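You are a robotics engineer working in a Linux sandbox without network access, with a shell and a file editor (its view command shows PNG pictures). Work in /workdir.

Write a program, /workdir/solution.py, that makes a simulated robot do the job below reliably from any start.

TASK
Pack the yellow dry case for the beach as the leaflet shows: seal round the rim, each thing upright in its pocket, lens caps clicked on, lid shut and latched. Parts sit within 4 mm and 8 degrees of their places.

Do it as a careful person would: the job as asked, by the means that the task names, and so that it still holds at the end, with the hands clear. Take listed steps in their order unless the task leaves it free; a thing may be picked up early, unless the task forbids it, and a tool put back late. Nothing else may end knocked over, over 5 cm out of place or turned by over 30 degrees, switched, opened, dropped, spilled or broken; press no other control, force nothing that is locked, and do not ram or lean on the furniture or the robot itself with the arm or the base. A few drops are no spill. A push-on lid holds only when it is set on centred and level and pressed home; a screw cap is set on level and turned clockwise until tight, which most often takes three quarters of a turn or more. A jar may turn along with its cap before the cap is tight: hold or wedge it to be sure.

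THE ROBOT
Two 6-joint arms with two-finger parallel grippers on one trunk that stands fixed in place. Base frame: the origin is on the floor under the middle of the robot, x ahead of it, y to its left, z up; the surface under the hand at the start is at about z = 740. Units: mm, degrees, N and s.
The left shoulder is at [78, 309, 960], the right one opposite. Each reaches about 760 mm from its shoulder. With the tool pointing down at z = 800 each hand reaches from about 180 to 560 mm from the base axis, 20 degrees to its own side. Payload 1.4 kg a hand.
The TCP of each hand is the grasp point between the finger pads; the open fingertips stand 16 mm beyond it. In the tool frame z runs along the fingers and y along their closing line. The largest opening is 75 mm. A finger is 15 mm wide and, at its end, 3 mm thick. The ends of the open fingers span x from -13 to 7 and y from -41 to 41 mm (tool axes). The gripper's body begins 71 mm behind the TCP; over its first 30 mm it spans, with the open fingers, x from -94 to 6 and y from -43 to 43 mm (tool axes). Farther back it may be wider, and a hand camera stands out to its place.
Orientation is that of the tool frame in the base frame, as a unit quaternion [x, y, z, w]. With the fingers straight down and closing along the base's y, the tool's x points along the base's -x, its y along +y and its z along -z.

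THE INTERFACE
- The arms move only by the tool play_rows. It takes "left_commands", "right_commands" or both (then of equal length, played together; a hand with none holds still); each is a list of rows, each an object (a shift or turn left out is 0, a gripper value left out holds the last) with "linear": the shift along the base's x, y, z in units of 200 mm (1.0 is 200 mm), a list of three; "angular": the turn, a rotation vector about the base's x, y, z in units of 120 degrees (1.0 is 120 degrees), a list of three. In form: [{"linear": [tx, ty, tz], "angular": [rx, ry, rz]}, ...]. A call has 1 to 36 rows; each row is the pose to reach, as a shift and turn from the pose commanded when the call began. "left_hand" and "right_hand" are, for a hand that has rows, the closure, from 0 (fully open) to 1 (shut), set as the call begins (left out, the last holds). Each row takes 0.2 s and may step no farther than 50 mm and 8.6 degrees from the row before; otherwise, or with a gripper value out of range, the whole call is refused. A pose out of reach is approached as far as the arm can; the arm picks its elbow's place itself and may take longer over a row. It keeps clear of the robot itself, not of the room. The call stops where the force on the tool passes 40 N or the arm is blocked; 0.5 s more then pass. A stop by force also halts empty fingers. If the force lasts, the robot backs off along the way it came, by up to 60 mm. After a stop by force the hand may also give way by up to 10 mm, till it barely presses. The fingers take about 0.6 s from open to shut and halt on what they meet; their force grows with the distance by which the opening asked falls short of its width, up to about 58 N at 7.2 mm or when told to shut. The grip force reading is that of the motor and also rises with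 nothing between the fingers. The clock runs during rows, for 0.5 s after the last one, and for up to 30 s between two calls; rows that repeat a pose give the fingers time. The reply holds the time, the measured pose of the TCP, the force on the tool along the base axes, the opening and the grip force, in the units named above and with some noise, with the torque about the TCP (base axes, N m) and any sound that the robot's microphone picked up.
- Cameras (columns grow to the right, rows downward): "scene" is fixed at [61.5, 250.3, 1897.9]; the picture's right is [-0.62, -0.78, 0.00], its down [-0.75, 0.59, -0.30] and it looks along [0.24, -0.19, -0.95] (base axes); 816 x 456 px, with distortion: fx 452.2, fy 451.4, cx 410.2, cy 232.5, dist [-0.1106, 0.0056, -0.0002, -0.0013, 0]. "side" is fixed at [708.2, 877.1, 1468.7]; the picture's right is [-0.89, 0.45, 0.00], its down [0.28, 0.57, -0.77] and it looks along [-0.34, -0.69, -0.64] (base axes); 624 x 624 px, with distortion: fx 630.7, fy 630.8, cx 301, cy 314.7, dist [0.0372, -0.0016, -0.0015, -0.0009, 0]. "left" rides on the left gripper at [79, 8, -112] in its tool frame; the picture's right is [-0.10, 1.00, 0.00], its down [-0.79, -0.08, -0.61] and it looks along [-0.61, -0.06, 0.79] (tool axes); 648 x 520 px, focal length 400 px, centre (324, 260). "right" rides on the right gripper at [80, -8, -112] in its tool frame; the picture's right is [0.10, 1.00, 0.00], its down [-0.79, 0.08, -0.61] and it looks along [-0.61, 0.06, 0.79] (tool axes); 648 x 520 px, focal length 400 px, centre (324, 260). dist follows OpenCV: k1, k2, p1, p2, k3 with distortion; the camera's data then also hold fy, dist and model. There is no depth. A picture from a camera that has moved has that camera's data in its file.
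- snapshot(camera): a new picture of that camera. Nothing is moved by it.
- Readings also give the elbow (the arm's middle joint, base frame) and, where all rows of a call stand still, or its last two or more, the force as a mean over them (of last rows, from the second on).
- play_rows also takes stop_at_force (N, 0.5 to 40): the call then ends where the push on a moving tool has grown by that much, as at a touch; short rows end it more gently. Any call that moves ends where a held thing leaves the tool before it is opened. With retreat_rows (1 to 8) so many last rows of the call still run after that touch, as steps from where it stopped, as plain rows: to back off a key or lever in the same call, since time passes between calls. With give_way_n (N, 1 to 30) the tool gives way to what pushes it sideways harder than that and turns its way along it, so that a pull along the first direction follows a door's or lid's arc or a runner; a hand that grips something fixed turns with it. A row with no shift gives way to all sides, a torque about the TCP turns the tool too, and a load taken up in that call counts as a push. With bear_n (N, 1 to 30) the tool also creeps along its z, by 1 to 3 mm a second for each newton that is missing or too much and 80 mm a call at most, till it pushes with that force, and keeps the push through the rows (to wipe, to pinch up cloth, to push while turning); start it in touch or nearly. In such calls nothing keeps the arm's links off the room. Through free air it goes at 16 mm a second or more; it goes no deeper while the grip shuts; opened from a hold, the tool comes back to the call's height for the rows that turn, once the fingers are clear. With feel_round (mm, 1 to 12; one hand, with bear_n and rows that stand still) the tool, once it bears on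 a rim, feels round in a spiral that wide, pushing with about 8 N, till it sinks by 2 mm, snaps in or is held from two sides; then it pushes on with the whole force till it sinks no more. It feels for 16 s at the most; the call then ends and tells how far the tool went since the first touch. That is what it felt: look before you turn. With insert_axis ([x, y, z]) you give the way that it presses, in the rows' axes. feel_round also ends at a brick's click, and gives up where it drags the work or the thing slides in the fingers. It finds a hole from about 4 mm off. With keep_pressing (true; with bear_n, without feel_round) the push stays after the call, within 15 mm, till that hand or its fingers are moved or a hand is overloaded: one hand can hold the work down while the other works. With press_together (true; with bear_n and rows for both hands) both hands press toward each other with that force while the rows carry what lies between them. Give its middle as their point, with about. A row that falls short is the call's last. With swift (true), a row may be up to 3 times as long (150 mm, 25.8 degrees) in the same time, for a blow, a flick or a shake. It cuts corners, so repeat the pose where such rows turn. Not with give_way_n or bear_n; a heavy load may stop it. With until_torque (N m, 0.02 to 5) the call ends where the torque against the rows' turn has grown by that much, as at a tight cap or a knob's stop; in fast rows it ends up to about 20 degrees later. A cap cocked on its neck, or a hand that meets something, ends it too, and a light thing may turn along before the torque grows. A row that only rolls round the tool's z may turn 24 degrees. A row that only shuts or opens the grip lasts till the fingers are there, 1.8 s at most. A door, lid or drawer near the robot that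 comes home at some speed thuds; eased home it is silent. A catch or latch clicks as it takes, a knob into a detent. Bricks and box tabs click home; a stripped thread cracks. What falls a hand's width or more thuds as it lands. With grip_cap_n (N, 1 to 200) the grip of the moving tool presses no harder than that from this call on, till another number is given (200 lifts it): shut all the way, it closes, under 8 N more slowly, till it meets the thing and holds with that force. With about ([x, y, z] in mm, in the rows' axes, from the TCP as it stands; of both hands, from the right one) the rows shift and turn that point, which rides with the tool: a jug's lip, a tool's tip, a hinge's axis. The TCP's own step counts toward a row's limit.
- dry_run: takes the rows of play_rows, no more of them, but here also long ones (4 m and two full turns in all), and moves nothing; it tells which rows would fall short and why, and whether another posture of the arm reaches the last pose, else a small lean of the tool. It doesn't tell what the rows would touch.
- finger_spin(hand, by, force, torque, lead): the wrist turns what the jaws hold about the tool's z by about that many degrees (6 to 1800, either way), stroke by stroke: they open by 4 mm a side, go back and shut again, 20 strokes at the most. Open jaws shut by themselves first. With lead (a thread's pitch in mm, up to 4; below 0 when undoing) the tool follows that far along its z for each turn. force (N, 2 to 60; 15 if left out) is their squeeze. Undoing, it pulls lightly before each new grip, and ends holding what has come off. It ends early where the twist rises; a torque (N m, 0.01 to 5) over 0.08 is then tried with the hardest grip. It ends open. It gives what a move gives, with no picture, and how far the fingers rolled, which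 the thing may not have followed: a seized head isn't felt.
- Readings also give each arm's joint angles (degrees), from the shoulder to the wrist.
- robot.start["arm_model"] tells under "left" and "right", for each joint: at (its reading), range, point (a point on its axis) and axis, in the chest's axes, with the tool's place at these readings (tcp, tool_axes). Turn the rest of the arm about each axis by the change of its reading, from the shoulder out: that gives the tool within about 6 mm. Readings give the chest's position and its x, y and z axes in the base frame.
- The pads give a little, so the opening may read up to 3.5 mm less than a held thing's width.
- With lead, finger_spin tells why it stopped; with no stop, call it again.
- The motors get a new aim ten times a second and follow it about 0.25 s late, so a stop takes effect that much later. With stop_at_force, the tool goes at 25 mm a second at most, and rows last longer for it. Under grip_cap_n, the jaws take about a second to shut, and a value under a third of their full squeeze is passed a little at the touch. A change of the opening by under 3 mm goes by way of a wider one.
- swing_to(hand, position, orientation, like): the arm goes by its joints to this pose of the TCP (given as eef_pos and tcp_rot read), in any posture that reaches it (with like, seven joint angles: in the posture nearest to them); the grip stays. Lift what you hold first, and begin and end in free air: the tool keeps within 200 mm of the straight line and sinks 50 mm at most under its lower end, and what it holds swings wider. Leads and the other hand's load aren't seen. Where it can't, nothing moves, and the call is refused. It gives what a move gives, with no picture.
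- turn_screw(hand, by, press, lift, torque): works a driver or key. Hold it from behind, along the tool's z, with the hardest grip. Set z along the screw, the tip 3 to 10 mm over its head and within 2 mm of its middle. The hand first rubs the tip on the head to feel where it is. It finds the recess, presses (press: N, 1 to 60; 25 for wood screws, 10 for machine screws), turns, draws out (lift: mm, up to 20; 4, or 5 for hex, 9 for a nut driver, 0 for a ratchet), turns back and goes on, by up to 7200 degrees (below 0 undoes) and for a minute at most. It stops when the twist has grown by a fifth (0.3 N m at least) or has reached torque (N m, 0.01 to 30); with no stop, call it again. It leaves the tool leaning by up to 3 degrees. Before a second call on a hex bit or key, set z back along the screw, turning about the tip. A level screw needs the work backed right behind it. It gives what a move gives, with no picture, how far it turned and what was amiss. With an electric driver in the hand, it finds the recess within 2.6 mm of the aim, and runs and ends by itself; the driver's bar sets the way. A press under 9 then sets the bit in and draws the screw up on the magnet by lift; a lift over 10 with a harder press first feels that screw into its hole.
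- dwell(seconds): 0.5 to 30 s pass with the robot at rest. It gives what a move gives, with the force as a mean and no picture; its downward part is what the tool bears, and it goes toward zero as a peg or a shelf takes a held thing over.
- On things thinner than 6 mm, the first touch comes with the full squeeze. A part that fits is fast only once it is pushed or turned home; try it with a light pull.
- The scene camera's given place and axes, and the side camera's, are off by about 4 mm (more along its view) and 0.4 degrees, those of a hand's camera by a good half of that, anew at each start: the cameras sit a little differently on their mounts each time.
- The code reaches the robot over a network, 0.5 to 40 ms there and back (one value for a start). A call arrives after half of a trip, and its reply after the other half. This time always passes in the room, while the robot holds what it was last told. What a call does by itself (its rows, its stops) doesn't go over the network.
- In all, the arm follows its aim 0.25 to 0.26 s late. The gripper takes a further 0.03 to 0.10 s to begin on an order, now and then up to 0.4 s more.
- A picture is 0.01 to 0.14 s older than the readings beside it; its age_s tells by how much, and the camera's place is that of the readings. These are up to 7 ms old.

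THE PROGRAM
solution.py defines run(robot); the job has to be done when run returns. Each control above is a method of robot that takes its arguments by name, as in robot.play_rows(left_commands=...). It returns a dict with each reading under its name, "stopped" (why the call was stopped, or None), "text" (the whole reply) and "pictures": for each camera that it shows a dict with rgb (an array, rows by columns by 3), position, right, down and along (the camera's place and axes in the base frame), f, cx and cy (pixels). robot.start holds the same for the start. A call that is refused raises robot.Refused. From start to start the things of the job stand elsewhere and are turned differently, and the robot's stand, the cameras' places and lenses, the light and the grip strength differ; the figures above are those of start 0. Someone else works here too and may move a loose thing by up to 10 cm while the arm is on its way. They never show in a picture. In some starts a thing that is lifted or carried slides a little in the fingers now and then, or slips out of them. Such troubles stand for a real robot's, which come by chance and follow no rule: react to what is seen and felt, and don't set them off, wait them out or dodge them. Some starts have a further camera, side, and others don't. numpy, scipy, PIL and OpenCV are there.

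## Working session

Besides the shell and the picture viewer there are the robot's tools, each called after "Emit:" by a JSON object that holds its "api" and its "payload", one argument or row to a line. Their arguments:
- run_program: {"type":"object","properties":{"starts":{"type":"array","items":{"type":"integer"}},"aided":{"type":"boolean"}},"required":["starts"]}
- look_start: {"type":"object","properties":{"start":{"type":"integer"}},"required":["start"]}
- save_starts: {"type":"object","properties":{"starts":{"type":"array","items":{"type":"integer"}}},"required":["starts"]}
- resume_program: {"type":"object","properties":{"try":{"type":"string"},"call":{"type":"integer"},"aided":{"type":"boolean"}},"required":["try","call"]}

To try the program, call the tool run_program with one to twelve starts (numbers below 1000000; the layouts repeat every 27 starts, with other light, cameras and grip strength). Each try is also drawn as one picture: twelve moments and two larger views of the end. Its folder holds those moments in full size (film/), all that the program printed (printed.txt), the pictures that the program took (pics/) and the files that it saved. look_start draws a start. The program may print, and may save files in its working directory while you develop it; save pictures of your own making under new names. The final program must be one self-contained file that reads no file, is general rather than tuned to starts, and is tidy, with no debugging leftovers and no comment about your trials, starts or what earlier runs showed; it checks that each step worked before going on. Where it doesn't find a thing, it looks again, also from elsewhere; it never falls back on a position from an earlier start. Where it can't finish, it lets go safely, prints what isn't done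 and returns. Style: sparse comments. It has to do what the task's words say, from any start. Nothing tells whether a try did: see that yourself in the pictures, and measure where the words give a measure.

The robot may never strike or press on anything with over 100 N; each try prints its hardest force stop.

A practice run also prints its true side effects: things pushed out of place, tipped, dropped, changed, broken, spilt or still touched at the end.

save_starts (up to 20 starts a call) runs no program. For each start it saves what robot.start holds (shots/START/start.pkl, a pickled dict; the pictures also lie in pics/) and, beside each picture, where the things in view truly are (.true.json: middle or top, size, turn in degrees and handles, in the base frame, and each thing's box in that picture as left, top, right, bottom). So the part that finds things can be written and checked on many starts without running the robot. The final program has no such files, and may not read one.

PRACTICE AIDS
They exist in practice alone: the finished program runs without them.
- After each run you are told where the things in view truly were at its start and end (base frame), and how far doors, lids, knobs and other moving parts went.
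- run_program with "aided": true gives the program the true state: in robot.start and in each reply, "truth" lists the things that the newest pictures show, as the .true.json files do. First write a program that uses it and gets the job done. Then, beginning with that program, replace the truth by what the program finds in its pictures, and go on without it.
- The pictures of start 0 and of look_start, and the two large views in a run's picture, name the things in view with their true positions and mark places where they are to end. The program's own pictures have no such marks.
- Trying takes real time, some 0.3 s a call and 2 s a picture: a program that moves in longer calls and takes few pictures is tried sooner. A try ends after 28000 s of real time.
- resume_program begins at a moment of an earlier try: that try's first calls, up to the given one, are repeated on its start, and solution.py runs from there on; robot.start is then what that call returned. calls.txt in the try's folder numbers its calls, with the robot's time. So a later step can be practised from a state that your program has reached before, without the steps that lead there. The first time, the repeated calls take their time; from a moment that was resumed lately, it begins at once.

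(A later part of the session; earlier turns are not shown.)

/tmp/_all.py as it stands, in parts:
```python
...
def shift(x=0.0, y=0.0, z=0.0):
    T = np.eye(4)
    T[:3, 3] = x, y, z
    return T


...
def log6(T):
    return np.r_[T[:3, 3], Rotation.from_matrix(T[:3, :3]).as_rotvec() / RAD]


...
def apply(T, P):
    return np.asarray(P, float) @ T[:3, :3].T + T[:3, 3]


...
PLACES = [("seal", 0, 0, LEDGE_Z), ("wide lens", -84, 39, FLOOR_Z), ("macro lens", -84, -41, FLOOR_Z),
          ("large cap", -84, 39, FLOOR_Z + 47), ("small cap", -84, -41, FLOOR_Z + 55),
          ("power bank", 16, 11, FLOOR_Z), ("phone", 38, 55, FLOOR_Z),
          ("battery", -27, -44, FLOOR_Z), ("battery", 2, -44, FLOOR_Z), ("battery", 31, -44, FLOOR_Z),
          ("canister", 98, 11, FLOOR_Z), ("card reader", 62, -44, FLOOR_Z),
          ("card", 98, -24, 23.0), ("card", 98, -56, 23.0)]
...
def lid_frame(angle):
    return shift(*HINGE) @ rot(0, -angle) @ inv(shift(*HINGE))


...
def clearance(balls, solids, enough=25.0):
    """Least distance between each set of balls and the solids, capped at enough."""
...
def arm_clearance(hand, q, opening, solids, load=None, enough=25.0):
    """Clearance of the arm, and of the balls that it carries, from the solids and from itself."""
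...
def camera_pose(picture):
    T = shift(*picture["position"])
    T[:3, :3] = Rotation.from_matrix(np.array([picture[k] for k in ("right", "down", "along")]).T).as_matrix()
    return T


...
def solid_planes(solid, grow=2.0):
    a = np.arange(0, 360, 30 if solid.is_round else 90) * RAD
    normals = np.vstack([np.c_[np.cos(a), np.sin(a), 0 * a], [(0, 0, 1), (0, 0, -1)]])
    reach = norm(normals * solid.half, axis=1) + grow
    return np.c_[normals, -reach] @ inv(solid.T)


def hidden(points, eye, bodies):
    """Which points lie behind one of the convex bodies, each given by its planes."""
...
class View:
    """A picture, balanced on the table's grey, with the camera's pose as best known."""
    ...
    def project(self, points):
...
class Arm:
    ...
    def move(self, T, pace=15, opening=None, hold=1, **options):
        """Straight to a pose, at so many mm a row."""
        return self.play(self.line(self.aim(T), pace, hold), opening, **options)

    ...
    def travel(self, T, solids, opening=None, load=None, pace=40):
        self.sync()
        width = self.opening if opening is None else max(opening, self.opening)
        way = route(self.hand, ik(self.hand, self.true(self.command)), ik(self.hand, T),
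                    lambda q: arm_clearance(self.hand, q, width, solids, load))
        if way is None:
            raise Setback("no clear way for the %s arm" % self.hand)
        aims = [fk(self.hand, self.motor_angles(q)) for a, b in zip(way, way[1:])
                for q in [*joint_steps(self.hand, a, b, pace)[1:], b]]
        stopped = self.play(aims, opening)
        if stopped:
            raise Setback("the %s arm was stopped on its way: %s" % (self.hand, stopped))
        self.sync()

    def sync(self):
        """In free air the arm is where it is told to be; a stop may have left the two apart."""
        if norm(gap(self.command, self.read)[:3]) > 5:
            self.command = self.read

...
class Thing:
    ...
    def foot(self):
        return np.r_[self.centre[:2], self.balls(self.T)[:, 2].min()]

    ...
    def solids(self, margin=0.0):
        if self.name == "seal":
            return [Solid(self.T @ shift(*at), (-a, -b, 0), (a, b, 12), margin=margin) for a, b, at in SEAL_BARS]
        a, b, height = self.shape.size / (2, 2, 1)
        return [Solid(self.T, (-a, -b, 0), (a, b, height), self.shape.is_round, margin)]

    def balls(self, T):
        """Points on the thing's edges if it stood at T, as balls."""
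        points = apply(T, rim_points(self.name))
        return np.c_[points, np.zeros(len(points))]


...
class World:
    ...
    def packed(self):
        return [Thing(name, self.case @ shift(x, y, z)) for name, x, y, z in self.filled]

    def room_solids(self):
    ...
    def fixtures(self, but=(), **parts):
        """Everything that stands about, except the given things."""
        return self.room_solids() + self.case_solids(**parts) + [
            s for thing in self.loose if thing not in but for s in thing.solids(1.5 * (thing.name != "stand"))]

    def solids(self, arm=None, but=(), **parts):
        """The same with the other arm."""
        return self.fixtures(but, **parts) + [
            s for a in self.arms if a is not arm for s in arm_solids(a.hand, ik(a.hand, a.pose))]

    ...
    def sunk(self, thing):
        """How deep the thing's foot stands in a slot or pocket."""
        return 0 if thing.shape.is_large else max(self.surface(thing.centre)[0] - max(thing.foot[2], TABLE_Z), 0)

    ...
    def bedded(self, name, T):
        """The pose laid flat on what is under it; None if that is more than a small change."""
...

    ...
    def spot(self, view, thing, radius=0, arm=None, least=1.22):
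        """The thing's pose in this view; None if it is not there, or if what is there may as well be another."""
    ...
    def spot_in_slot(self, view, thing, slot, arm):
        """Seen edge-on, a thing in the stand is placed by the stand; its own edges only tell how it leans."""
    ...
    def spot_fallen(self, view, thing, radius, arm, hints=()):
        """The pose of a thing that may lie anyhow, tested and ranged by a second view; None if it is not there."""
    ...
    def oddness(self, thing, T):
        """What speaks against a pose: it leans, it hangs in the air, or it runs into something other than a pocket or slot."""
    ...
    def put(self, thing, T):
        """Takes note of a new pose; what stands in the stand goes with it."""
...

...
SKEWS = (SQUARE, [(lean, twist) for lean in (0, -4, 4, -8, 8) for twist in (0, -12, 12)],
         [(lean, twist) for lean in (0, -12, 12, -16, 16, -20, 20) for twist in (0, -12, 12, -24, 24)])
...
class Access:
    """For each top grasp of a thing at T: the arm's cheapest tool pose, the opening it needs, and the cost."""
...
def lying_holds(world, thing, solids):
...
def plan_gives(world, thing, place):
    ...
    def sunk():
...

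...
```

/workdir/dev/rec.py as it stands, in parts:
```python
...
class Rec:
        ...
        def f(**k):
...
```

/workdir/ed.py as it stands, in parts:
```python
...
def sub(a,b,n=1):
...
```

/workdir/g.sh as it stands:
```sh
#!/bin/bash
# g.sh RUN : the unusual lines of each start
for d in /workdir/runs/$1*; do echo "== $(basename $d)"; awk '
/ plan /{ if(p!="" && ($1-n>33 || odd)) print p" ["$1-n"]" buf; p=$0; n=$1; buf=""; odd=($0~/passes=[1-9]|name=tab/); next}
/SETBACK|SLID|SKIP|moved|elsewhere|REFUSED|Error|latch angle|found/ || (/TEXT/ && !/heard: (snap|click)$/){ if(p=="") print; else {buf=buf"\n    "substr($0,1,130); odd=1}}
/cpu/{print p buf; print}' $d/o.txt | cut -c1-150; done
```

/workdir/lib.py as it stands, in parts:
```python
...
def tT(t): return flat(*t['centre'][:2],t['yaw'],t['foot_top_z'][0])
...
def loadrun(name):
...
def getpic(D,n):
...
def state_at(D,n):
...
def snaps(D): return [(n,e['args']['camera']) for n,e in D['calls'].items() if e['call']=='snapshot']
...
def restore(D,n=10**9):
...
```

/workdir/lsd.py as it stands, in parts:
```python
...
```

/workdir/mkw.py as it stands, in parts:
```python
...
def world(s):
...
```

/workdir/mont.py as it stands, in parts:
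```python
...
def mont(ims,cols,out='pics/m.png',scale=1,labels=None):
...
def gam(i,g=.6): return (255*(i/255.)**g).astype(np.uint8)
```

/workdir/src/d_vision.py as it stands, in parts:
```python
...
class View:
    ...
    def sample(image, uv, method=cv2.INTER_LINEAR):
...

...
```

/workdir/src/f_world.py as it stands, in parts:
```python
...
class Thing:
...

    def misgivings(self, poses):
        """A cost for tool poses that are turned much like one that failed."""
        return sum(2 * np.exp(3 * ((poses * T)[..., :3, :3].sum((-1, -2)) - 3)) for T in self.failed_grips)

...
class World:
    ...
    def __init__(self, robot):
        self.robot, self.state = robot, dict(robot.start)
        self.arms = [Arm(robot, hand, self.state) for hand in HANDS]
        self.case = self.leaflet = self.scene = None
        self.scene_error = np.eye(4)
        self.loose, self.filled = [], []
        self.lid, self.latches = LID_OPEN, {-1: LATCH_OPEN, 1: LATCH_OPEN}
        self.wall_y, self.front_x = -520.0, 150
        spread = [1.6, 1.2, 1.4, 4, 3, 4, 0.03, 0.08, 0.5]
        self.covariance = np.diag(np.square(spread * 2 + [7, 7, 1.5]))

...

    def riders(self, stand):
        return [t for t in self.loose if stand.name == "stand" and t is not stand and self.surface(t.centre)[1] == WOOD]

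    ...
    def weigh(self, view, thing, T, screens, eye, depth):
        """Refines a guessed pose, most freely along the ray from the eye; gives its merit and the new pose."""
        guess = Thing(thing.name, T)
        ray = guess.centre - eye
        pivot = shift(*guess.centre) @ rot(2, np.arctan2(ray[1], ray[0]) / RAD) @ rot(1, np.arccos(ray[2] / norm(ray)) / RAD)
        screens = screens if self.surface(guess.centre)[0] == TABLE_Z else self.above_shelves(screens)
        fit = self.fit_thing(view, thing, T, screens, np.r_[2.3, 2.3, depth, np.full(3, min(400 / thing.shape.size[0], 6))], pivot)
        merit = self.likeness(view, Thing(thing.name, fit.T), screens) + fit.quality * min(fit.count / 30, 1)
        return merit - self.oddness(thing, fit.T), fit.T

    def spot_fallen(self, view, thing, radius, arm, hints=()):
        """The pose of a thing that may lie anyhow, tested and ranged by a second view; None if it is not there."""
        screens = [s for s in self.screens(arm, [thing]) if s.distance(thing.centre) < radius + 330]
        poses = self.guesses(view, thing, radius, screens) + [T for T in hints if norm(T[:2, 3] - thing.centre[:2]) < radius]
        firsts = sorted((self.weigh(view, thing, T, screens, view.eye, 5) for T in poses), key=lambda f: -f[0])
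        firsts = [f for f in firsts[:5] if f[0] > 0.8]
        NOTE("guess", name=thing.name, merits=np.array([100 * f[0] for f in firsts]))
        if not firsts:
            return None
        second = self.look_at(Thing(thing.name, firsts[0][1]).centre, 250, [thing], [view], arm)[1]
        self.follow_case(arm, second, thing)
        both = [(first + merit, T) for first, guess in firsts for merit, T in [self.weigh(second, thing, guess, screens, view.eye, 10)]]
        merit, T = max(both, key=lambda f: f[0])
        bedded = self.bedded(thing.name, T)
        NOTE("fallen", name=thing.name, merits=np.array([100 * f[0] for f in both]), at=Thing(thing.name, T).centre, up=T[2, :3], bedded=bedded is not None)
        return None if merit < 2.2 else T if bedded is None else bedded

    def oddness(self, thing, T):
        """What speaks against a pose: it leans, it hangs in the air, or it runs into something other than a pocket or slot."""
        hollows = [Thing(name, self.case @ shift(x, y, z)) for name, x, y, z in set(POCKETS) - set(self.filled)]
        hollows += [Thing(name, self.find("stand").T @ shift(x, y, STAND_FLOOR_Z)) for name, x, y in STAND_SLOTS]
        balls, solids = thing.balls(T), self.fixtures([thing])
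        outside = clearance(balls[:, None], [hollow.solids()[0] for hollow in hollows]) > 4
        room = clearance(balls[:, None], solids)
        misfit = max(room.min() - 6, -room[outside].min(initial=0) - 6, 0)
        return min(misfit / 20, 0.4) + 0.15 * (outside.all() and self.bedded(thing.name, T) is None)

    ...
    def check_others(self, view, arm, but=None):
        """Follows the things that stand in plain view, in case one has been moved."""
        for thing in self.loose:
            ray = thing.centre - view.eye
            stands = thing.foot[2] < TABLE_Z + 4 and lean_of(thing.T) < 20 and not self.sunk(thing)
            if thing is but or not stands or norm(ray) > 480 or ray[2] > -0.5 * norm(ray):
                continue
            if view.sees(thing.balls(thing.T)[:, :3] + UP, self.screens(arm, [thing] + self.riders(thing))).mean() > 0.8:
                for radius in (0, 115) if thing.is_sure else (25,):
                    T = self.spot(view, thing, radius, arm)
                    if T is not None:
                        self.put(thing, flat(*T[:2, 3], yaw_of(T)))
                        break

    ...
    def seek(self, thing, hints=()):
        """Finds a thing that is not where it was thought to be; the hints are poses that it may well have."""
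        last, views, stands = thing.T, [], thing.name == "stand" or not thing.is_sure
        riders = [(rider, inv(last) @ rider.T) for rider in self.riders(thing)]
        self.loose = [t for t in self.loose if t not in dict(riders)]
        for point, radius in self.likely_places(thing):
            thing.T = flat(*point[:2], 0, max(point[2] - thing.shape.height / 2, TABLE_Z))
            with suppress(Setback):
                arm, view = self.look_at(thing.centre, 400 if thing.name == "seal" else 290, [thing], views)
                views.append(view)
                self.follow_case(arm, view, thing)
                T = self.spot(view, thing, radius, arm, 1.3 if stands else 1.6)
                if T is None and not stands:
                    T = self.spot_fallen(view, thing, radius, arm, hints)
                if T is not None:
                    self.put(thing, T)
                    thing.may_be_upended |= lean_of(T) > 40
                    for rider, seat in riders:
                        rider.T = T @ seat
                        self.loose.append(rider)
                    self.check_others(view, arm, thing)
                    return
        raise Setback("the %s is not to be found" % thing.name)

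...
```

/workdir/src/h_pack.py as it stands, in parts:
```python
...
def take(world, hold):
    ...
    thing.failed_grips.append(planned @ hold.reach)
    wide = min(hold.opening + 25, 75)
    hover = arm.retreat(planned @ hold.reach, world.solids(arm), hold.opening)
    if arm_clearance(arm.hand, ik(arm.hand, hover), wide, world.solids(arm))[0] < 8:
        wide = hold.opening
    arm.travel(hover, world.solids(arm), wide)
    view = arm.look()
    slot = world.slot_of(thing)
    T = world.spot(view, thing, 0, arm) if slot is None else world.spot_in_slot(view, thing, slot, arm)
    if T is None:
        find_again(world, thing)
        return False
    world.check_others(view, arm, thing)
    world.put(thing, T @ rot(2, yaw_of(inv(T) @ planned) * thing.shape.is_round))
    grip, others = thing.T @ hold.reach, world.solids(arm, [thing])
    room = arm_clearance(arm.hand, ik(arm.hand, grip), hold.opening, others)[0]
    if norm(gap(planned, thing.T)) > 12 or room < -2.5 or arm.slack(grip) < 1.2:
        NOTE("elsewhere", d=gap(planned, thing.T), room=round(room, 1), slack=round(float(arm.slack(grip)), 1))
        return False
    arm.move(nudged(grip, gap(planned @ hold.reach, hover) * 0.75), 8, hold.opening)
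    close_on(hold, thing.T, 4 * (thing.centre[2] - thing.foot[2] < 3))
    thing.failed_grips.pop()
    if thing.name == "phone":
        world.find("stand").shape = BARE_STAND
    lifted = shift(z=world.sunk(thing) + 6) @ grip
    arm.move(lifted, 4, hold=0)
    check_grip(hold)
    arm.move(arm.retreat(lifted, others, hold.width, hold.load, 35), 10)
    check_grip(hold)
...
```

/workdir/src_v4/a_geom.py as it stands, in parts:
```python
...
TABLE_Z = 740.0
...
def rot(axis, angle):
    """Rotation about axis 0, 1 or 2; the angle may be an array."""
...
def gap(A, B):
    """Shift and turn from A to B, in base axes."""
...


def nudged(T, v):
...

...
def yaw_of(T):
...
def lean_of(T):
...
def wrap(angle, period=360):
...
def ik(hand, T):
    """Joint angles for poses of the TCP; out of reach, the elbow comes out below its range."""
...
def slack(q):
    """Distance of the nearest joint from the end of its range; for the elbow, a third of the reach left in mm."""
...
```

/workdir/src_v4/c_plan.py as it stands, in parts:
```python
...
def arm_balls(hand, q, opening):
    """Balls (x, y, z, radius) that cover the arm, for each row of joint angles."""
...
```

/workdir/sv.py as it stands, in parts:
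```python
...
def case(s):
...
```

```bash
cd /workdir && cp -r src src_v5 && cat ed.py && python3 - <<'E'
from ed import *
sub("[7, 7, 1.5]","[7, 7, 0.6]")
sub('''    T = world.spot(view, thing, 0, arm) if slot is None else world.spot_in_slot(view, thing, slot, arm)
    if T is None:
''','''    T = world.spot(view, thing, 0, arm) if slot is None else world.spot_in_slot(view, thing, slot, arm)
    if T is None and world.stands_free(thing):
        T = world.spot(view, thing, 40, arm)
    if T is None:
''')
sub('''    world.put(thing, T @ rot(2, yaw_of(inv(T) @ planned) * thing.shape.is_round))
    grip, others = thing.T @ hold.reach, world.solids(arm, [thing])
    room = arm_clearance(arm.hand, ik(arm.hand, grip), hold.opening, others)[0]
    if norm(gap(planned, thing.T)) > 12 or room < -2.5 or arm.slack(grip) < 1.2:
''','''    turn = yaw_of(inv(T) @ planned)
    world.put(thing, T @ rot(2, turn - wrap(turn, thing.shape.turn or 1)))
    grip, others = thing.T @ hold.reach, world.solids(arm, [thing])
    above = nudged(grip, gap(planned @ hold.reach, hover) * 0.75)
    room = arm_clearance(arm.hand, ik(arm.hand, np.array([above, grip])), hold.opening, others).min()
    if norm(gap(planned, thing.T)) > 25 or room < -2.5 or arm.slack(grip) < 1.2:
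''')
sub("    arm.move(nudged(grip, gap(planned @ hold.reach, hover) * 0.75), 8, hold.opening)\n","    arm.move(above, 8, hold.opening)\n")
sub('''    def riders(self, stand):''','''    def stands_free(self, thing):
        return thing.foot[2] < TABLE_Z + 6 and lean_of(thing.T) < 20 and not self.sunk(thing)

    def riders(self, stand):''')
sub('''            stands = thing.foot[2] < TABLE_Z + 4 and lean_of(thing.T) < 20 and not self.sunk(thing)
            if thing is but or not stands or''','''            if thing is but or not self.stands_free(thing) or''')
sub('''                if T is None and not stands:
                    T = self.spot_fallen(view, thing, radius, arm, hints)
''','''                if T is None and not stands:
                    T = self.spot_fallen(view, thing, radius, arm, hints)
                    T = self.spot(view, thing, radius, arm, 1.3) if T is None else T
''')
sub('''        return merit - self.oddness(thing, fit.T), fit.T
''','''        twins = [solid_planes(t.solids()[0]) for t in self.loose + self.packed() if t.name == thing.name and t is not thing]
        points = (thing.balls(fit.T)[:, :3] + Thing(thing.name, fit.T).centre) / 2
        borrowed = hidden(1.3 * points - 0.3 * view.eye, view.eye, twins).mean()
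        return merit - self.oddness(thing, fit.T) - 0.3 * borrowed, fit.T
''')
sub('''        merit, T = max(both, key=lambda f: f[0])
''','''        both = [(merit + 0.3 * any(thing.is_alike(T, hint) for hint in hints), T) for merit, T in both]
        merit, T = max(both, key=lambda f: f[0])
''')
sub('''        firsts = [f for f in firsts[:5] if f[0] > 0.8]
''','''        firsts = [(merit, T) for k, (merit, T) in enumerate(firsts)
                  if merit > 0.8 and (k < 5 or any(thing.is_alike(T, hint) for hint in hints))]
''')
sub('''    def misgivings(self, poses):''','''    def is_alike(self, T, U):
        return norm(Thing(self.name, T).centre - Thing(self.name, U).centre) < 10 and T[:3, 2] @ U[:3, 2] > 0.97

    def misgivings(self, poses):''')
sub('''        """What speaks against a pose: it leans, it hangs in the air, or it runs into something other than a pocket or slot."""''',
'''        """What speaks against a pose: it leans, stands on its head, hangs in the air, or runs into something solid."""''')
sub("+ 0.15 * (outside.all() and self.bedded(thing.name, T) is None)","+ 0.15 * (outside.all() and self.bedded(thing.name, T) is None) + 0.1 * (T[2, 2] < -0.5)")
E
sed -n '/^def hidden/,/^class /p' src/*.py | head -24; grep -n "def wrap" -A3 src/a_geom.py; ./g.sh 027_start20 | tail -22
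```

```text
import glob
def sub(a,b,n=1):
    F=[f for f in sorted(glob.glob('/workdir/src/*.py')) if a in open(f).read()]
    assert len(F)==1 or (F and n!=1),(F,a[:70])
    for f in F:
        s=open(f).read();assert n!=1 or s.count(a)==1,(s.count(a),a[:70]);open(f,'w').write(s.replace(a,b))
def redef(name,new):
    """replaces a whole def/class, named by its first line's start"""
    F=[f for f in sorted(glob.glob('/workdir/src/*.py')) if '\n'+name in open(f).read()];assert len(F)==1,(F,name)
    L=open(F[0]).read().split('\n');I=[k for k,l in enumerate(L) if l.startswith(name)];assert len(I)==1,name
    i=I[0];ind=len(name)-len(name.lstrip());j=i+1
    while j<len(L) and (not L[j].strip() or len(L[j])-len(L[j].lstrip())>ind): j+=1
    while not L[j-1].strip(): j-=1
    if not new: i-=1 if ind else 2
    open(F[0],'w').write('\n'.join(L[:i]+(new.strip('\n').split('\n') if new else [])+L[j:]))
def hidden(points, eye, bodies):
    """Which points lie behind one of the convex bodies, each given by its planes."""
    out = np.zeros(len(points), bool)
    for planes in bodies:
        rate = planes[:, :3] @ (points - eye).T
        t = -(planes @ np.r_[eye, 1])[:, None] / np.where(abs(rate) < 1e-9, 1e-9, rate)
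        out |= np.where(rate < -1e-9, t, 0).max(0) < np.where(rate < -1e-9, 1, np.minimum(t, 1)).min(0)
    return out


class View:
87:def wrap(angle, period=360):
88-    return (angle + period / 2) % period - period / 2
89-
90-
== 027_start20
110 plan name=seal hand=left cost=0.9 passes=0 tilt=10 [35]
172 plan name=macro lens hand=left cost=0.0 passes=0 tilt=0 [30]
    195 TEXT the left tool went since the first touch: [-0.4, -0.1, -0.1]
214 plan name=large cap hand=left cost=1.3 passes=0 tilt=20 [32]
    237 TEXT the left tool went since the first touch: [0.7, 1.5, -5.1] | stopped in row 3 (left hand): it sank and bears again, or is
364 plan name=battery hand=left cost=0.7 passes=0 tilt=0 [7]
    365 TEXT left hand out of reach, approached as far as the arm can: row 16 (row 16: the arm would meet the robot's body; short by 8
    366 SETBACK why=the left arm was stopped on its way: out of reach
371 plan name=battery hand=left cost=1.8 passes=0 tilt=30 [4]
    373 elsewhere d=[11. 9.3 -4.8 13.4 -12.3 -0.5] room=-6.6 slack=38.1
375 plan name=battery hand=left cost=3.4 passes=0 tilt=15 [7]
    376 TEXT left hand out of reach, approached as far as the arm can: row 16 (row 16: the arm would meet the robot's body; short by 3
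    377 SETBACK why=the left arm was stopped on its way: out of reach
404 plan name=lid hand=left end=88 yaw=90 tilts=[45. 37.5] [16]
    417 SKIP why=no hand can bring the battery to its place
556 plan name=lid hand=left end=6 yaw=90 tilts=[45. 30.] [18]
    571 TEXT heard: thud
596 plan name=latch hand=left end=0 yaw=90 tilts=[12.5 27.5]
619 cpu 121
```

```bash
cd /workdir && grep -h "robot's body" runs/*/o.txt | cut -c1-200; grep -l "robot's body" runs/*/o.txt; sed -n '60,158p' src/c_plan.py; cat > t.py <<'E'
from lib import *
D=loadrun('027_start20')
for n in (365,376):
    e=D['calls'][n];print(e['reply']['left_joint angles'],e['reply']['left_eef_pos'],len(e['args']['left_commands']));r=e['reply']
    T=shift(*r['left_eef_pos']);T[:3,:3]=Rotation.from_quat(r['left_tcp_rot']).as_matrix()
    B=arm_balls('left',ik('left',T),r['left_grip_width'])[0];k=np.argsort(B[:,0]-B[:,3]+1000*(B[:,1]>200))[:6];print(B[k].round(),k,len(B))
E
python3 - < t.py; ls runs/027_start20/film | head -3; ls runs/027_start20
```

```text
1642 TEXT right hand out of reach, approached as far as the arm can: row 3 (row 3: the arm would meet the robot's body; short by 4.0 mm and 0.0 degrees)
365 TEXT left hand out of reach, approached as far as the arm can: row 16 (row 16: the arm would meet the robot's body; short by 8.0 mm and 1.0 degrees)
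376 TEXT left hand out of reach, approached as far as the arm can: row 16 (row 16: the arm would meet the robot's body; short by 3.0 mm and 0.0 degrees)
runs/024_start11/o.txt
runs/027_start20/o.txt
        if self.is_round:
            d[..., 0], d[..., 1] = np.hypot(d[..., 0], d[..., 1]), 0
        d -= self.half
        inside = np.minimum(np.maximum(np.maximum(d[..., 0], d[..., 1]), d[..., 2]), 0)
        d = np.maximum(d, 0)
        return np.sqrt(np.einsum("...i,...i", d, d)) + inside - self.margin


def clearance(balls, solids, enough=25.0):
    """Least distance between each set of balls and the solids, capped at enough."""
    least = np.full(len(balls), enough)
    if not len(balls):
        return least
    low = (balls[..., :3] - balls[..., 3:]).min(1) - enough
    high = (balls[..., :3] + balls[..., 3:]).max(1) + enough
    for solid in solids:
        extent = abs(solid.T[:3, :3]) @ solid.half + solid.margin
        near = ((solid.T[:3, 3] + extent > low) & (solid.T[:3, 3] - extent < high)).all(1)
        if near.any():
            B = balls[near]
            least[near] = np.minimum(least[near], (solid.distance(B[..., :3]) - B[..., 3]).min(1))
    return least


def arm_clearance(hand, q, opening, solids, load=None, enough=25.0):
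    """Clearance of the arm, and of the balls that it carries, from the solids and from itself."""
    q = np.atleast_2d(q)
    balls = arm_balls(hand, q, opening)
    camera, upper = balls[:, -14, None], balls[:, -5:]
    own = (norm(camera[..., :3] - upper[..., :3], axis=2) - camera[..., 3] - upper[..., 3]).min(1)
    if load is not None:
        balls = np.concatenate([moved_balls(fk(hand, q), load), balls], 1)
    column = Solid(shift(*shoulder(hand)), (-55, -55, -110), (55, 55, 45), True)
    return np.minimum.reduce([clearance(balls, solids, enough), clearance(balls[:, :-10], [column], enough), own])


def hand_solids(T, width=None):
    """Given the width that it holds, the fingers are followed closely, with room to let go."""
    solids = [Solid(T, (-75, -30, -190), (-15, 30, -80), margin=8), Solid(T, (-95, -62, -110), (8, 62, -50), margin=6),
              Solid(T, (-20, -25, -140), (108, 25, -100), margin=8)]
    if width is None:
        return solids + [Solid(T, (-45, -52, -50), (8, 52, 16), margin=8)]
    for (tip, _, _), (root, edge, thick) in zip(FINGER_STEPS, FINGER_STEPS[1:-1]):
        for y in (width / 2, -width / 2 - 4 - thick):
            solids.append(Solid(T, (edge, y, root), (6, y + 4 + thick, tip)))
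    return solids


def arm_solids(hand, q, width=None):
    top, elbow, fore, wrist, tcp = links(hand, q)
    return [Solid(top, (-40, -40, -60), (40, 40, 300), margin=8), Solid(elbow, (-50, -40, -45), (50, 40, 295), margin=8),
            Solid(wrist, (-95, -38, -75), (30, 38, 35), margin=8), *hand_solids(tcp, width)]


def joint_steps(hand, a, b, length, turn=7.0):
    """Joint angles from a to b, so dense that the TCP moves at most so far between two."""
    T = fk(hand, np.linspace(a, b, 9))
    steps = np.array([gap(A, B) for A, B in zip(T, T[1:])])
    n = 8.4 * max(norm(steps[:, :3], axis=1).max() / length, norm(steps[:, 3:], axis=1).max() / turn)
    return np.linspace(a, b, int(max(n, abs(b - a).max() / 10)) + 2)


def route(hand, start, goal, free):
    """Corners of a clear way in joint space, from a lazily checked road map; free(q) gives clearances."""
    ends = np.array([start, goal])
    end_room, end_place = free(ends), fk(hand, ends)[:, :3, 3]

    def clear(q):
        away = norm(fk(hand, q)[:, None, :3, 3] - end_place, axis=2)
        return free(q) >= np.minimum(14, (end_room - 2 + 0.06 * away).min(1))

    if clear(joint_steps(hand, start, goal, 10, 4)).all():
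        return ends
    rng = np.random.default_rng(0)
    for count, wide in ((80, 1.0), (250, 2.0)):
        nodes = start + rng.uniform(-0.25, 1.25, (count, 1)).clip(0, 1) * (goal - start)
        change = (rng.normal(size=(count, 6)) * [6, 8, 12, 10, 6, 14] - [0, 14, 0, 0, 0, 0])
        change *= wide * rng.uniform(0.15, 1.3, (count, 1))
        change[:, 3] -= 0.7 * (change[:, 1] + change[:, 2])
        nodes = np.clip(nodes + change, JOINT_LOW + [4, 4, 12, 4, 4, 4], JOINT_HIGH - 4)
        nodes = np.vstack([ends, nodes[clear(nodes)]])
        cost = norm((nodes[:, None] - nodes) * [2, 2, 1.5, 1, 1, 0.6], axis=2) + 5
        checked = set()
        while len(checked) < 3 * count:
            before = dijkstra(cost, indices=1, return_predecessors=True)[1]
            if before[0] < 0:
                break
            way = [0]
            while way[-1] != 1:
                way.append(before[way[-1]])
            for a, b in zip(way, way[1:]):
                if (a, b) not in checked:
                    checked.add((a, b))
                    if not clear(joint_steps(hand, nodes[a], nodes[b], 10, 4)).all():
                        cost[a, b] = cost[b, a] = 0
                        break
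            else:
                return nodes[way]
    return None
[42.5, 11.4, 0.0, 128.2, 42.8, 74.4, 102.3] [205.7, 49.7, 848.3] 17
[[ 173.  196. 1160.   45.]
 [ 203.  169. 1131.   45.]
 [ 183.   -0.  988.   21.]
 [ 174.   76.  903.    0.]
 [ 174.   74.  894.    0.]
 [ 175.   70.  885.    0.]] [193 194 187  72  58  48] 201
[43.7, 8.2, 0.0, 133.0, 37.4, 77.6, 103.7] [204.7, 54.7, 840.9] 17
[[ 188.  178. 1130.   45.]
 [ 171.    5.  978.   21.]
 [ 185.   -3.  978.   21.]
 [ 169.   81.  892.    0.]
 [ 170.   79.  883.    0.]
 [ 170.   84.  906.    0.]] [194 187 186  72  58  80] 201
00_0s.png
01_59s.png
02_119s.png
calls.txt
film
film.png
log.pkl
o.txt
pics
printed.txt
solution.py
```

```bash
cd /workdir && cat > t.py <<'E'
from lib import *
D=loadrun('027_start20')
ims=[D['start']['pictures'][c]['rgb'] for c in D['start']['pictures'] if c in('scene','side')]
n=[k for k,c in snaps(D) if c=='scene' and k>360][0];p=getpic(D,n);v=View(p,camera_pose(p));im=gam(p['rgb']).copy()
for P in ([161,-420,853],[161,420,853],[161,0,853],[161,0,793],[183,0,988],[171,5,978]): cv2.circle(im,tuple(v.project(np.array([P]))[0].astype(int).tolist()),2,(255,0,0),-1)
cv2.imwrite('pics/m.png',cv2.resize(im,None,fx=1.5,fy=1.5)[:,:,::-1])
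for n in (365,376):
    e=D['calls'][n];r=state_at(D,n-1);T=shift(*r['left_eef_pos']);T[:3,:3]=Rotation.from_quat(r['left_tcp_rot']).as_matrix()
    for row in e['args']['left_commands'][13:]:
        P=nudged(T,np.r_[np.multiply(row['linear'],200),np.multiply(row['angular'],120)]);q=ik('left',P)
        w=restore(D,n);B=arm_balls('left',q,e['reply']['left_grip_width'])
        print(P[:3,3],q,clearance(B,w.room_solids()[1:2],99.))
    print(e['reply']['left_grip_width'],r['left_grip_width'],w.arms[0].errors)
E
python3 - < t.py
```

```text
[248.18  85.68 882.56] [-31.87   4.81 126.26  47.24 -13.89 -90.1 ] [57.53]
[226.75  64.43 863.18] [-37.6    8.82 127.06  44.98 -14.85 -96.62] [33.3]
[202.07  46.96 843.34] [ -43.33   12.82  127.87   42.72  -15.81 -103.14] [7.8]
[202.07  46.96 843.34] [ -43.33   12.82  127.87   42.72  -15.81 -103.14] [7.8]
48.0 75.0 [ 0.7  -0.27 -0.86 -0.98  1.23 -2.22  0.04  0.12  0.54]
[245.05  91.74 880.28] [-32.78   0.04 131.14  43.06 -10.99 -91.65] [54.75]
[223.76  70.77 861.21] [-38.75   3.79 132.32  40.32 -11.66 -98.46] [31.04]
[199.33  53.58 841.8 ] [ -44.72    7.56  133.5    37.57  -12.34 -105.26] [5.84]
[199.33  53.58 841.8 ] [ -44.72    7.56  133.5    37.57  -12.34 -105.26] [5.84]
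48.0 73.1 [ 0.7  -0.27 -0.86 -0.98  1.23 -2.22  0.04  0.12  0.54]
```

View /workdir/pics/m.png

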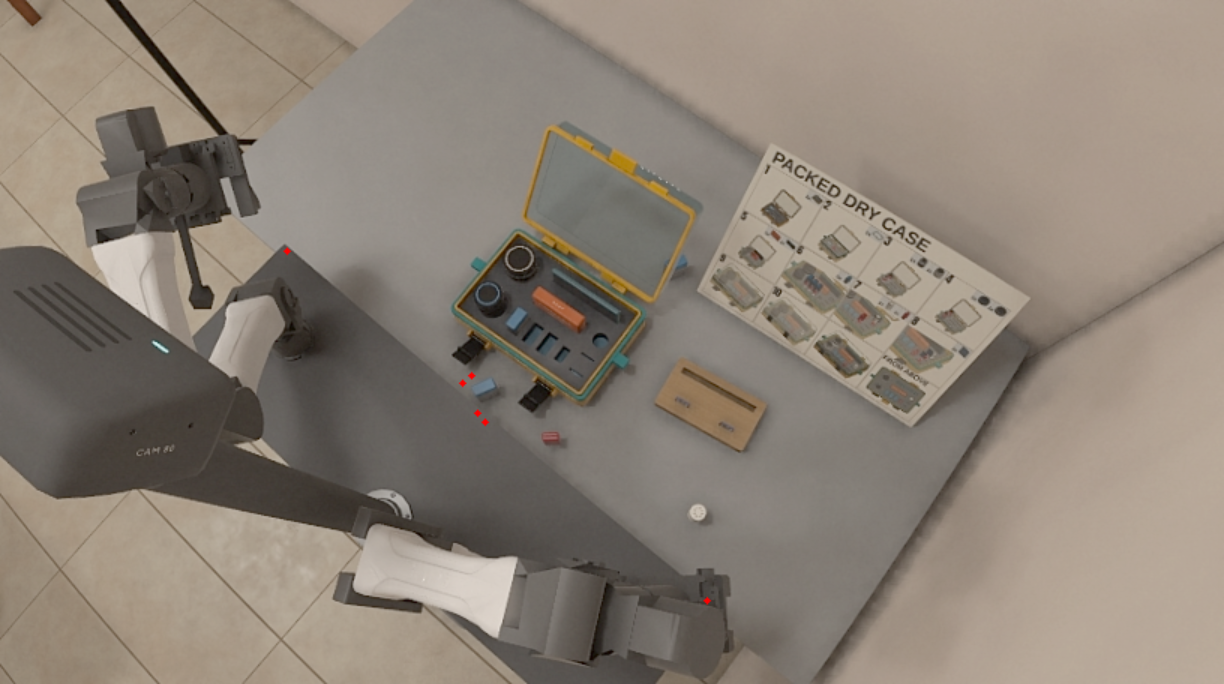

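```bash
cd /workdir && python3 - <<'E'
from ed import *
sub('''        self.sync()
        width = self.opening if opening is None else max(opening, self.opening)
''','''        self.sync()
        if opening is not None and opening < self.opening - 3:
            self.grip(opening, 2)
        width = self.opening if opening is None else opening
''')
E
cat > t.py <<'E'
from lib import *
D=loadrun('027_start20');w=restore(D,404);w.state.update(state_at(D,417))
t=[t for t in w.loose if t.name=='battery'][0];print(log6(inv(w.case)@t.T),w.case[:2,3],yaw_of(w.case),t.T[:2,3],yaw_of(t.T))
tr=D['start']['truth'];c=[tT(x) for x in tr if x['name']=='dry case'][0];print([log6(inv(c)@tT(x)) for x in tr if x['name']=='spare battery'],log6(inv(w.case)@w.leaflet))
for lid in (122,88,80,72,64,56):
    w.lid=lid;S=w.fixtures([t]);t0=time.time()
    print(lid,[[round(float(Access(a,t,t.T,S,12,6,sk).cost.min()),1) for a in w.arms] for sk in SKEWS],[round(float(h.cost),1) for h in lying_holds(w,t,S)][:4],[round(float(g.cost.min()),1) for g in plan_gives(w,t,PLACES[9])],round(time.time()-t0))
E
python3 - < t.py; grep -h -i "lid" runs/027_start20/printed.txt; grep -A8 "name=lid" runs/027_start20/o.txt | head -24 | cut -c1-120; cat feas.py
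```

```text
[126.01 193.03   0.     0.     0.   150.37] [366.91  50.85] -85.66369019155161 [568.92 -60.21] 64.70154108598824
[array([524.2 , -72.74,   0.  ,   0.  ,   0.  ,  65.  ]), array([124.61, 190.77,   0.  ,   0.  ,   0.  , 149.  ]), array([  -4.25, -161.1 ,    0.  ,    0.  ,    0.  ,  150.  ])] [382.13 193.37   0.     0.     0.     0.33]
122 [[inf, inf], [inf, inf], [inf, inf]] [] [0.4, 0.4] 3
88 [[inf, inf], [inf, 5.3], [inf, 5.3]] [] [0.4, 0.4] 3
80 [[inf, 1.8], [inf, 1.8], [inf, 1.8]] [2.0, 2.0, 2.1, 2.2] [0.4, 0.4] 3
72 [[inf, 0.8], [inf, 0.8], [inf, 0.8]] [1.0, 1.1, 1.1, 1.3] [0.4, 0.8] 4
64 [[inf, 0.8], [inf, 0.8], [14.6, 0.8]] [0.9, 0.9, 1.0, 1.3] [0.9, 0.9] 4
56 [[inf, 0.8], [inf, 0.8], [12.7, 0.8]] [0.9, 0.9, 1.0, 1.3] [5.1, inf] 4
404 plan name=lid hand=left end=88 yaw=90 tilts=[45. 37.5]
407 handle d=[-5.1 0.4 -0.5 -0.1 -0.1 0.3] q=0.49/357
412 swing ok=True at=110.5 lead=[-0.3 -7.9 0. ] width=43.8
413 swing ok=True at=97.5 lead=[-1.6 -10.5 -2.1] width=43.8
414 swing ok=True at=91.0 lead=[-2.2 -11. -3. ] width=43.8
417 SKIP why=no hand can bring the battery to its place
420 plan name=canister hand=right cost=0.8 passes=0 tilt=5
422 spot name=canister radius=0 merit=1.7 q=0.89/65
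426 at grip miss=[0.2 -0.5 -0.6 0. 0.1 0.1]
--
526 plan name=lid hand=left end=6 yaw=90 tilts=[32.5 30. ]
528 handle d=[-0.8 -1. 2.5 0. -0. 0. ] q=0.04/333
532 swing ok=False at=91.0 lead=[1.8 0.2 0.2] width=40.8
532 swing ok=False at=91.0 lead=[1.8 0.2 0.2] width=40.8
532 swing ok=False at=91.0 lead=[1.8 0.2 0.2] width=40.8
532 swing ok=False at=91.0 lead=[1.8 0.2 0.2] width=40.8
532 swing ok=False at=91.0 lead=[1.8 0.2 0.2] width=40.8
532 swing ok=False at=91.0 lead=[1.8 0.2 0.2] width=40.8
537 case d=[-6.2 5.7 -2. -0.2 0. -0.1] q=0.51/140
--
539 plan name=lid hand=left end=6 yaw=90 tilts=[32.5 30. ]
541 handle d=[-0.9 -0.2 2.6 0. -0. 0. ] q=0.04/338
545 swing ok=False at=91.0 lead=[1.6 -0.5 -0.1] width=40.8
545 swing ok=False at=91.0 lead=[1.6 -0.5 -0.1] width=40.8
from mkw import *
for s in map(int,sys.argv[1:]) if sys.argv[1:] else range(27):
    w=world(s);out=[]
    for place in PLACES:
        name,x,y,z=place;goal=w.case@shift(x,y,LIP_Z-2 if name=='seal' else z);th=w.find(name)
        if th is None: w.filled.append(place);continue
        t=time.time();ch=plan_holds(w,th,place);t=time.time()-t
        if not ch:
            w.lid=LID_UPRIGHT if w.lid>110 else LID_OPEN-2;out.append(f'LID{w.lid}');ch=plan_holds(w,th,place)
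        if not ch: out.append(name+' NONE')
        elif len(ch)>1 or ch[-1].cost>6:
            out.append(f"{name[:6]} c={ch[-1].cost:.0f} t={t:.0f} skew={norm(gap(ch[0].reach,ch[0].grasp)[3:]):.0f} "+' '.join(f"{h.arm.hand[0]}{180-lean_of(h.grasp):.0f}/{h.width:.0f}"+('' if h.meeting is None else str(h.meeting[:3,3].round().astype(int))) for h in ch))
        w.loose.remove(th);w.filled.append(place)
    print(s,' | '.join(out),flush=True)
```

```bash
cd /workdir && cat > t.py <<'E'
from lib import *
D=loadrun('027_start20')
print([t for t in D['calls'][414]['reply']['truth'] if t['name']=='dry case'])
for n in range(410,421):
    print(n,D['calls'][n]['call'],[{k:v for k,v in t.items() if k in('handles','parts','joints')} for t in D['calls'][n]['reply'].get('truth',[]) if t['name']=='dry case'],D['calls'][n]['reply'].get('heard'))
N=[k for k,c in snaps(D) if c=='scene' and 400<k<425]+[528,541]
mont([cv2.resize(gam(getpic(D,n)['rgb'])[60:300,280:520] if n<500 else gam(getpic(D,n)['rgb']),(330,330)) for n in N],4,labels=list(map(str,N)))
E
python3 - < t.py | cut -c1-600; grep -l "end=88" runs/*/o.txt
```

```text
[{'name': 'dry case', 'centre': [359.0, 47.0, 766.0], 'size': [274.0, 211.0, 53.0], 'yaw': -86.0, 'tilt': 0, 'foot_top_z': [740.0, 792.0]}]
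410 play_rows [{}] None
411 play_rows [{}] None
412 play_rows [{}] None
413 play_rows [{}] None
414 play_rows [{}] None
415 play_rows [{}] None
416 play_rows [{}] None
417 play_rows [{}] None
418 play_rows [{}] None
419 play_rows [{}] None
420 snapshot [{}] None
runs/015_start1/o.txt
runs/016_start4/o.txt
runs/023_start19/o.txt
runs/025_start32/o.txt
runs/025_start44/o.txt
runs/025_start45/o.txt
runs/025_start47/o.txt
runs/027_start20/o.txt
runs/027_start23/o.txt
runs/027_start24/o.txt
```

View /workdir/pics/m.png

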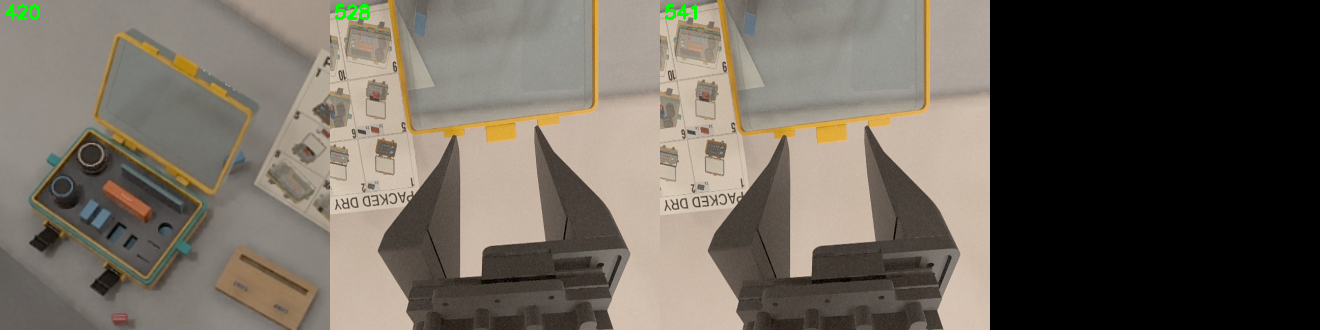

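```bash
cd /workdir && sed -n '/^class View/,/^def facing/p' src/d_vision.py | head -70; cat > t.py <<'E'
from lib import *
def lid_angle(w,view):
    rim=np.array([(x,y,53) for x in range(-132,133,6) for y in (-90,)]+[(x,y,53) for x in (-133,133) for y in range(-90,0,6)]+[(x,y,52) for x in range(-18,19,6) for y in (-107,-102,-97)])
    A=np.arange(0,125,2.)
    im=view.image;yellow=cv2.GaussianBlur(np.clip((im[...,0]-im[...,2])/(im.sum(2)+.3),0,1),(0,0),1.2)
    S=np.array([View.sample(yellow,view.project(apply(w.case@lid_frame(a),rim))).mean() for a in A])
    return A[S.argmax()],S.max().round(2),np.sort(S[abs(A-A[S.argmax()])>10])[-1].round(2),A[np.where(abs(A-A[S.argmax()])>10,S,0).argmax()]
for d in sorted(glob.glob('runs/0[12]*')):
    try: D=loadrun(d[5:])
    except Exception: continue
    for e in D['log']:
        if e.get('tag')=='plan' and e['name']=='lid' and e.get('end',0)>40:
            n=[k for k,c in snaps(D) if c=='scene' and k>e['n']]
            if not n: continue
            at=[f['at'] for f in D['log'] if f.get('tag')=='swing' and e['n']<f['n']<n[0]]
            try: w=restore(D,n[0])
            except Exception: continue
            p=getpic(D,n[0]);v=View(p,w.scene_error@camera_pose(p));print(d,e['n'],e['end'],at[-1:],lid_angle(w,v))
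E
python3 - < t.py
```

```text
class View:
    """A picture, balanced on the table's grey, with the camera's pose as best known."""

    def __init__(self, picture, T, mount=None, opening=0.0):
        self.picture, self.T, self.mount = picture, T, mount
        rgb = picture["rgb"].astype(np.float32)
        self.size = np.array(rgb.shape[1::-1])
        self.fingers = [] if mount is None else [planes @ mount for planes in finger_planes(opening, 1.5)]
        self.image = rgb / self.grey(rgb, opening)
        self.tones = self.image @ TONES.T - np.float32([1, 0, 0])
        self.slopes = {}

    def grey(self, rgb, opening):
        if self.mount is None:
            x, y = np.mgrid[330:800:12, -400:650:12].reshape(2, -1)
            seed = pixels = self.sample(rgb, self.project(np.c_[x, y, TABLE_Z + 0 * x]))
        else:
            spots = [(6, s * (opening / 2 + 4), z) for s in (-1, 1) for z in range(-45, -15)]
            seed = self.sample(rgb, self.project(apply(self.T @ inv(self.mount), spots)))
            pixels = rgb[:260:4, ::4].reshape(-1, 3)
        grey = np.median(seed, 0) + 1
        for width in (0.12, 0.07, 0.05):
            tint = np.log((pixels + 1) / grey)
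            off = abs(tint - tint.mean(1)[:, None]).max(1)
            neutral = pixels[off <= max(width, np.percentile(off, 10))]
            level = neutral.sum(1)
            grey = np.median(neutral[level >= np.percentile(level, 35)], 0) + 1
        return grey

    @staticmethod
    def sample(image, uv, method=cv2.INTER_LINEAR):
        grid = uv.astype(np.float32).reshape(len(uv), -1, 2)
        out = cv2.remap(image, grid, None, method, borderMode=cv2.BORDER_REPLICATE)
        return out.reshape(uv.shape[:-1] + image.shape[2:])

    @property
    def eye(self):
        return self.T[:3, 3]

    def project(self, points):
        p = self.picture
        P = (np.asarray(points, float) - self.eye) @ self.T[:3, :3]
        depth = np.maximum(P[..., 2], 5)
        x, y = P[..., 0] / depth, P[..., 1] / depth
        if "dist" in p:
            k1, k2, p1, p2, k3 = p["dist"]
            r = np.minimum(x * x + y * y, 2.5)
            d = 1 + r * (k1 + r * (k2 + r * k3))
            x, y = x * d + 2 * p1 * x * y + p2 * (r + 2 * x * x), y * d + p1 * (r + 2 * y * y) + 2 * p2 * x * y
        return np.stack([x * p["f"] + p["cx"], y * p.get("fy", p["f"]) + p["cy"]], -1) - 0.5

    def sees(self, points, solids=()):
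        uv = self.project(points)
        seen = ((uv > 4) & (uv < self.size - 5)).all(1)
        back = inv(self.T)
        bodies = [planes @ back for planes in self.fingers] + [solid_planes(s) for s in solids]
        seen[seen] = ~hidden(points[seen], self.eye, bodies)
        return seen

    def slope(self, blur):
        if blur not in self.slopes:
            soft = cv2.GaussianBlur(self.tones, (0, 0), blur)
            self.slopes[blur] = [cv2.Sobel(soft, -1, *order, scale=0.31 * blur) for order in ((1, 0), (0, 1))]
        return self.slopes[blur]


def table_front(view, solids):
    """An x just short of where the floor's colour gives way to the table's grey."""
    x, y = np.mgrid[140:480:5, -420:760:10]
    points = np.dstack([x, y, TABLE_Z + 0 * x]).reshape(-1, 3)
runs/025_start32 319 88 [np.float64(89.0)] (np.float64(122.0), np.float32(0.34), np.float32(0.25), np.float64(94.0))
runs/025_start44 432 88 [np.float64(89.5)] (np.float64(122.0), np.float32(0.33), np.float32(0.24), np.float64(96.0))
runs/025_start45 397 88 [np.float64(89.0)] (np.float64(122.0), np.float32(0.38), np.float32(0.22), np.float64(82.0))
runs/027_start20 404 88 [np.float64(91.0)] (np.float64(122.0), np.float32(0.34), np.float32(0.24), np.float64(72.0))
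runs/027_start23 201 88 [np.float64(89.5)] (np.float64(120.0), np.float32(0.31), np.float32(0.24), np.float64(68.0))
runs/027_start23 213 120 [np.float64(89.5)] (np.float64(120.0), np.float32(0.31), np.float32(0.24), np.float64(68.0))
```

```bash
cd /workdir && ./g.sh 027_start23 | head -24; cat > t.py <<'E'
from lib import *
D=loadrun('027_start23');w=restore(D,201);w.state.update(state_at(D,200))
e=[e for e in D['log'] if e.get('tag')=='fallen' and e['n']<202][-1];print(e)
tr=[t for n in range(195,202) for t in D['calls'][n]['reply'].get('truth',[]) if t['name']=='orange power bank'][-1];print(tr)
n=[k for k,c in snaps(D) if k<202][-3:]
mont([cv2.resize(gam(getpic(D,k)['rgb'])[40:340,260:560] if D['calls'][k]['args']['camera']=='scene' else gam(getpic(D,k)['rgb']),(440,440)) for k in n],3,labels=list(map(str,n)))
E
python3 - < t.py; cat mkw.py
```

```text
== 027_start23
179 plan name=power bank hand=left cost=0.0 passes=0 tilt=0 [22]
    190 TEXT stopped in row 9 (left hand): the held thing left the tool; the commanded pose is now the measured one
    191 SETBACK why=the left arm was stopped on its way: stopped in row 9 (left hand): the held thing left the tool; the commanded pos
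201 plan name=lid hand=left end=88 yaw=90 tilts=[65. 55.] [12]
    213 SKIP why=no hand can bring the power bank to its place
213 plan name=lid hand=left end=120 yaw=90 tilts=[55. 65.] [12]
    222 SKIP why=no hand can bring the phone to its place
324 plan name=canister hand=right cost=2.2 passes=0 tilt=35 [31]
    348 TEXT the right tool went since the first touch: [0.5, -0.2, 0.1]
381 plan name=card hand=right cost=1.9 passes=0 tilt=40 [51]
    405 TEXT the right tool went since the first touch: [-1.3, -0.8, 0.3]
    421 TEXT the right tool went since the first touch: [-0.3, -0.8, 0.3]
493 plan name=lid hand=left end=0 yaw=90 tilts=[65. 40.] [19]
    507 TEXT heard: thud
531 plan name=latch hand=left end=0 yaw=90 tilts=[17.5 35. ]
549 cpu 93
{'n': 201, 'tag': 'fallen', 'name': 'power bank', 'merits': array([323.37, 284.45, 268.19, 267.06, 298.44]), 'at': array([394.13,  15.99, 745.27]), 'up': array([-0.04,  0.98,  0.18]), 'bedded': False}
{'name': 'orange power bank', 'centre': [402.0, 18.0, 750.0], 'size': [94.0, 21.0, 58.0], 'yaw': 100.0, 'tilt': 90, 'foot_top_z': [740.0, 761.0]}
from lib import *
import os
def world(s):
    class R: start=shot(s)
    w=World(R)
    for a in w.arms:
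        P=park_pose(a.hand);w.state[a.hand+'_eef_pos']=P[:3,3];w.state[a.hand+'_tcp_rot']=Rotation.from_matrix(P[:3,:3]).as_quat()
    for t in truth(s):
        n=NM.get(t['name'])
        if n=='case': w.case=tT(t)
        elif n and n!='stand': w.loose.append(Thing(n,tT(t)))
        if n=='phone': w.loose.append(Thing('stand',tT(t)@shift(0,-25,-6)))
    LF=[(553,-248,-94),(744,-379,-93),(690,-308,-94),(680,-187,-99),(702,-153,-97),(741,-301,-93),(670,-210,-97),(693,-332,-91),(656,-192,-90),(749,-232,-96),(693,-425,-90),(629,-383,-87),(760,-204,-96),(658,-393,-83),(598,-305,-99),(630,-367,-87),(758,-228,-96),(633,-179,-92),(650,-283,-95),(584,-219,-86),(580,-320,-86),(682,-322,-93),(650,-205,-86),(718,-164,-97),(681,-236,-104),(693,-276,-80),(742,-364,-92)]
    w.front_x=min(t.T[0,3] for t in w.loose);w.leaflet=flat(*LF[s]);w.wall_y=min(-520,min(t.T[1,3] for t in w.loose)-235)
    return w
```

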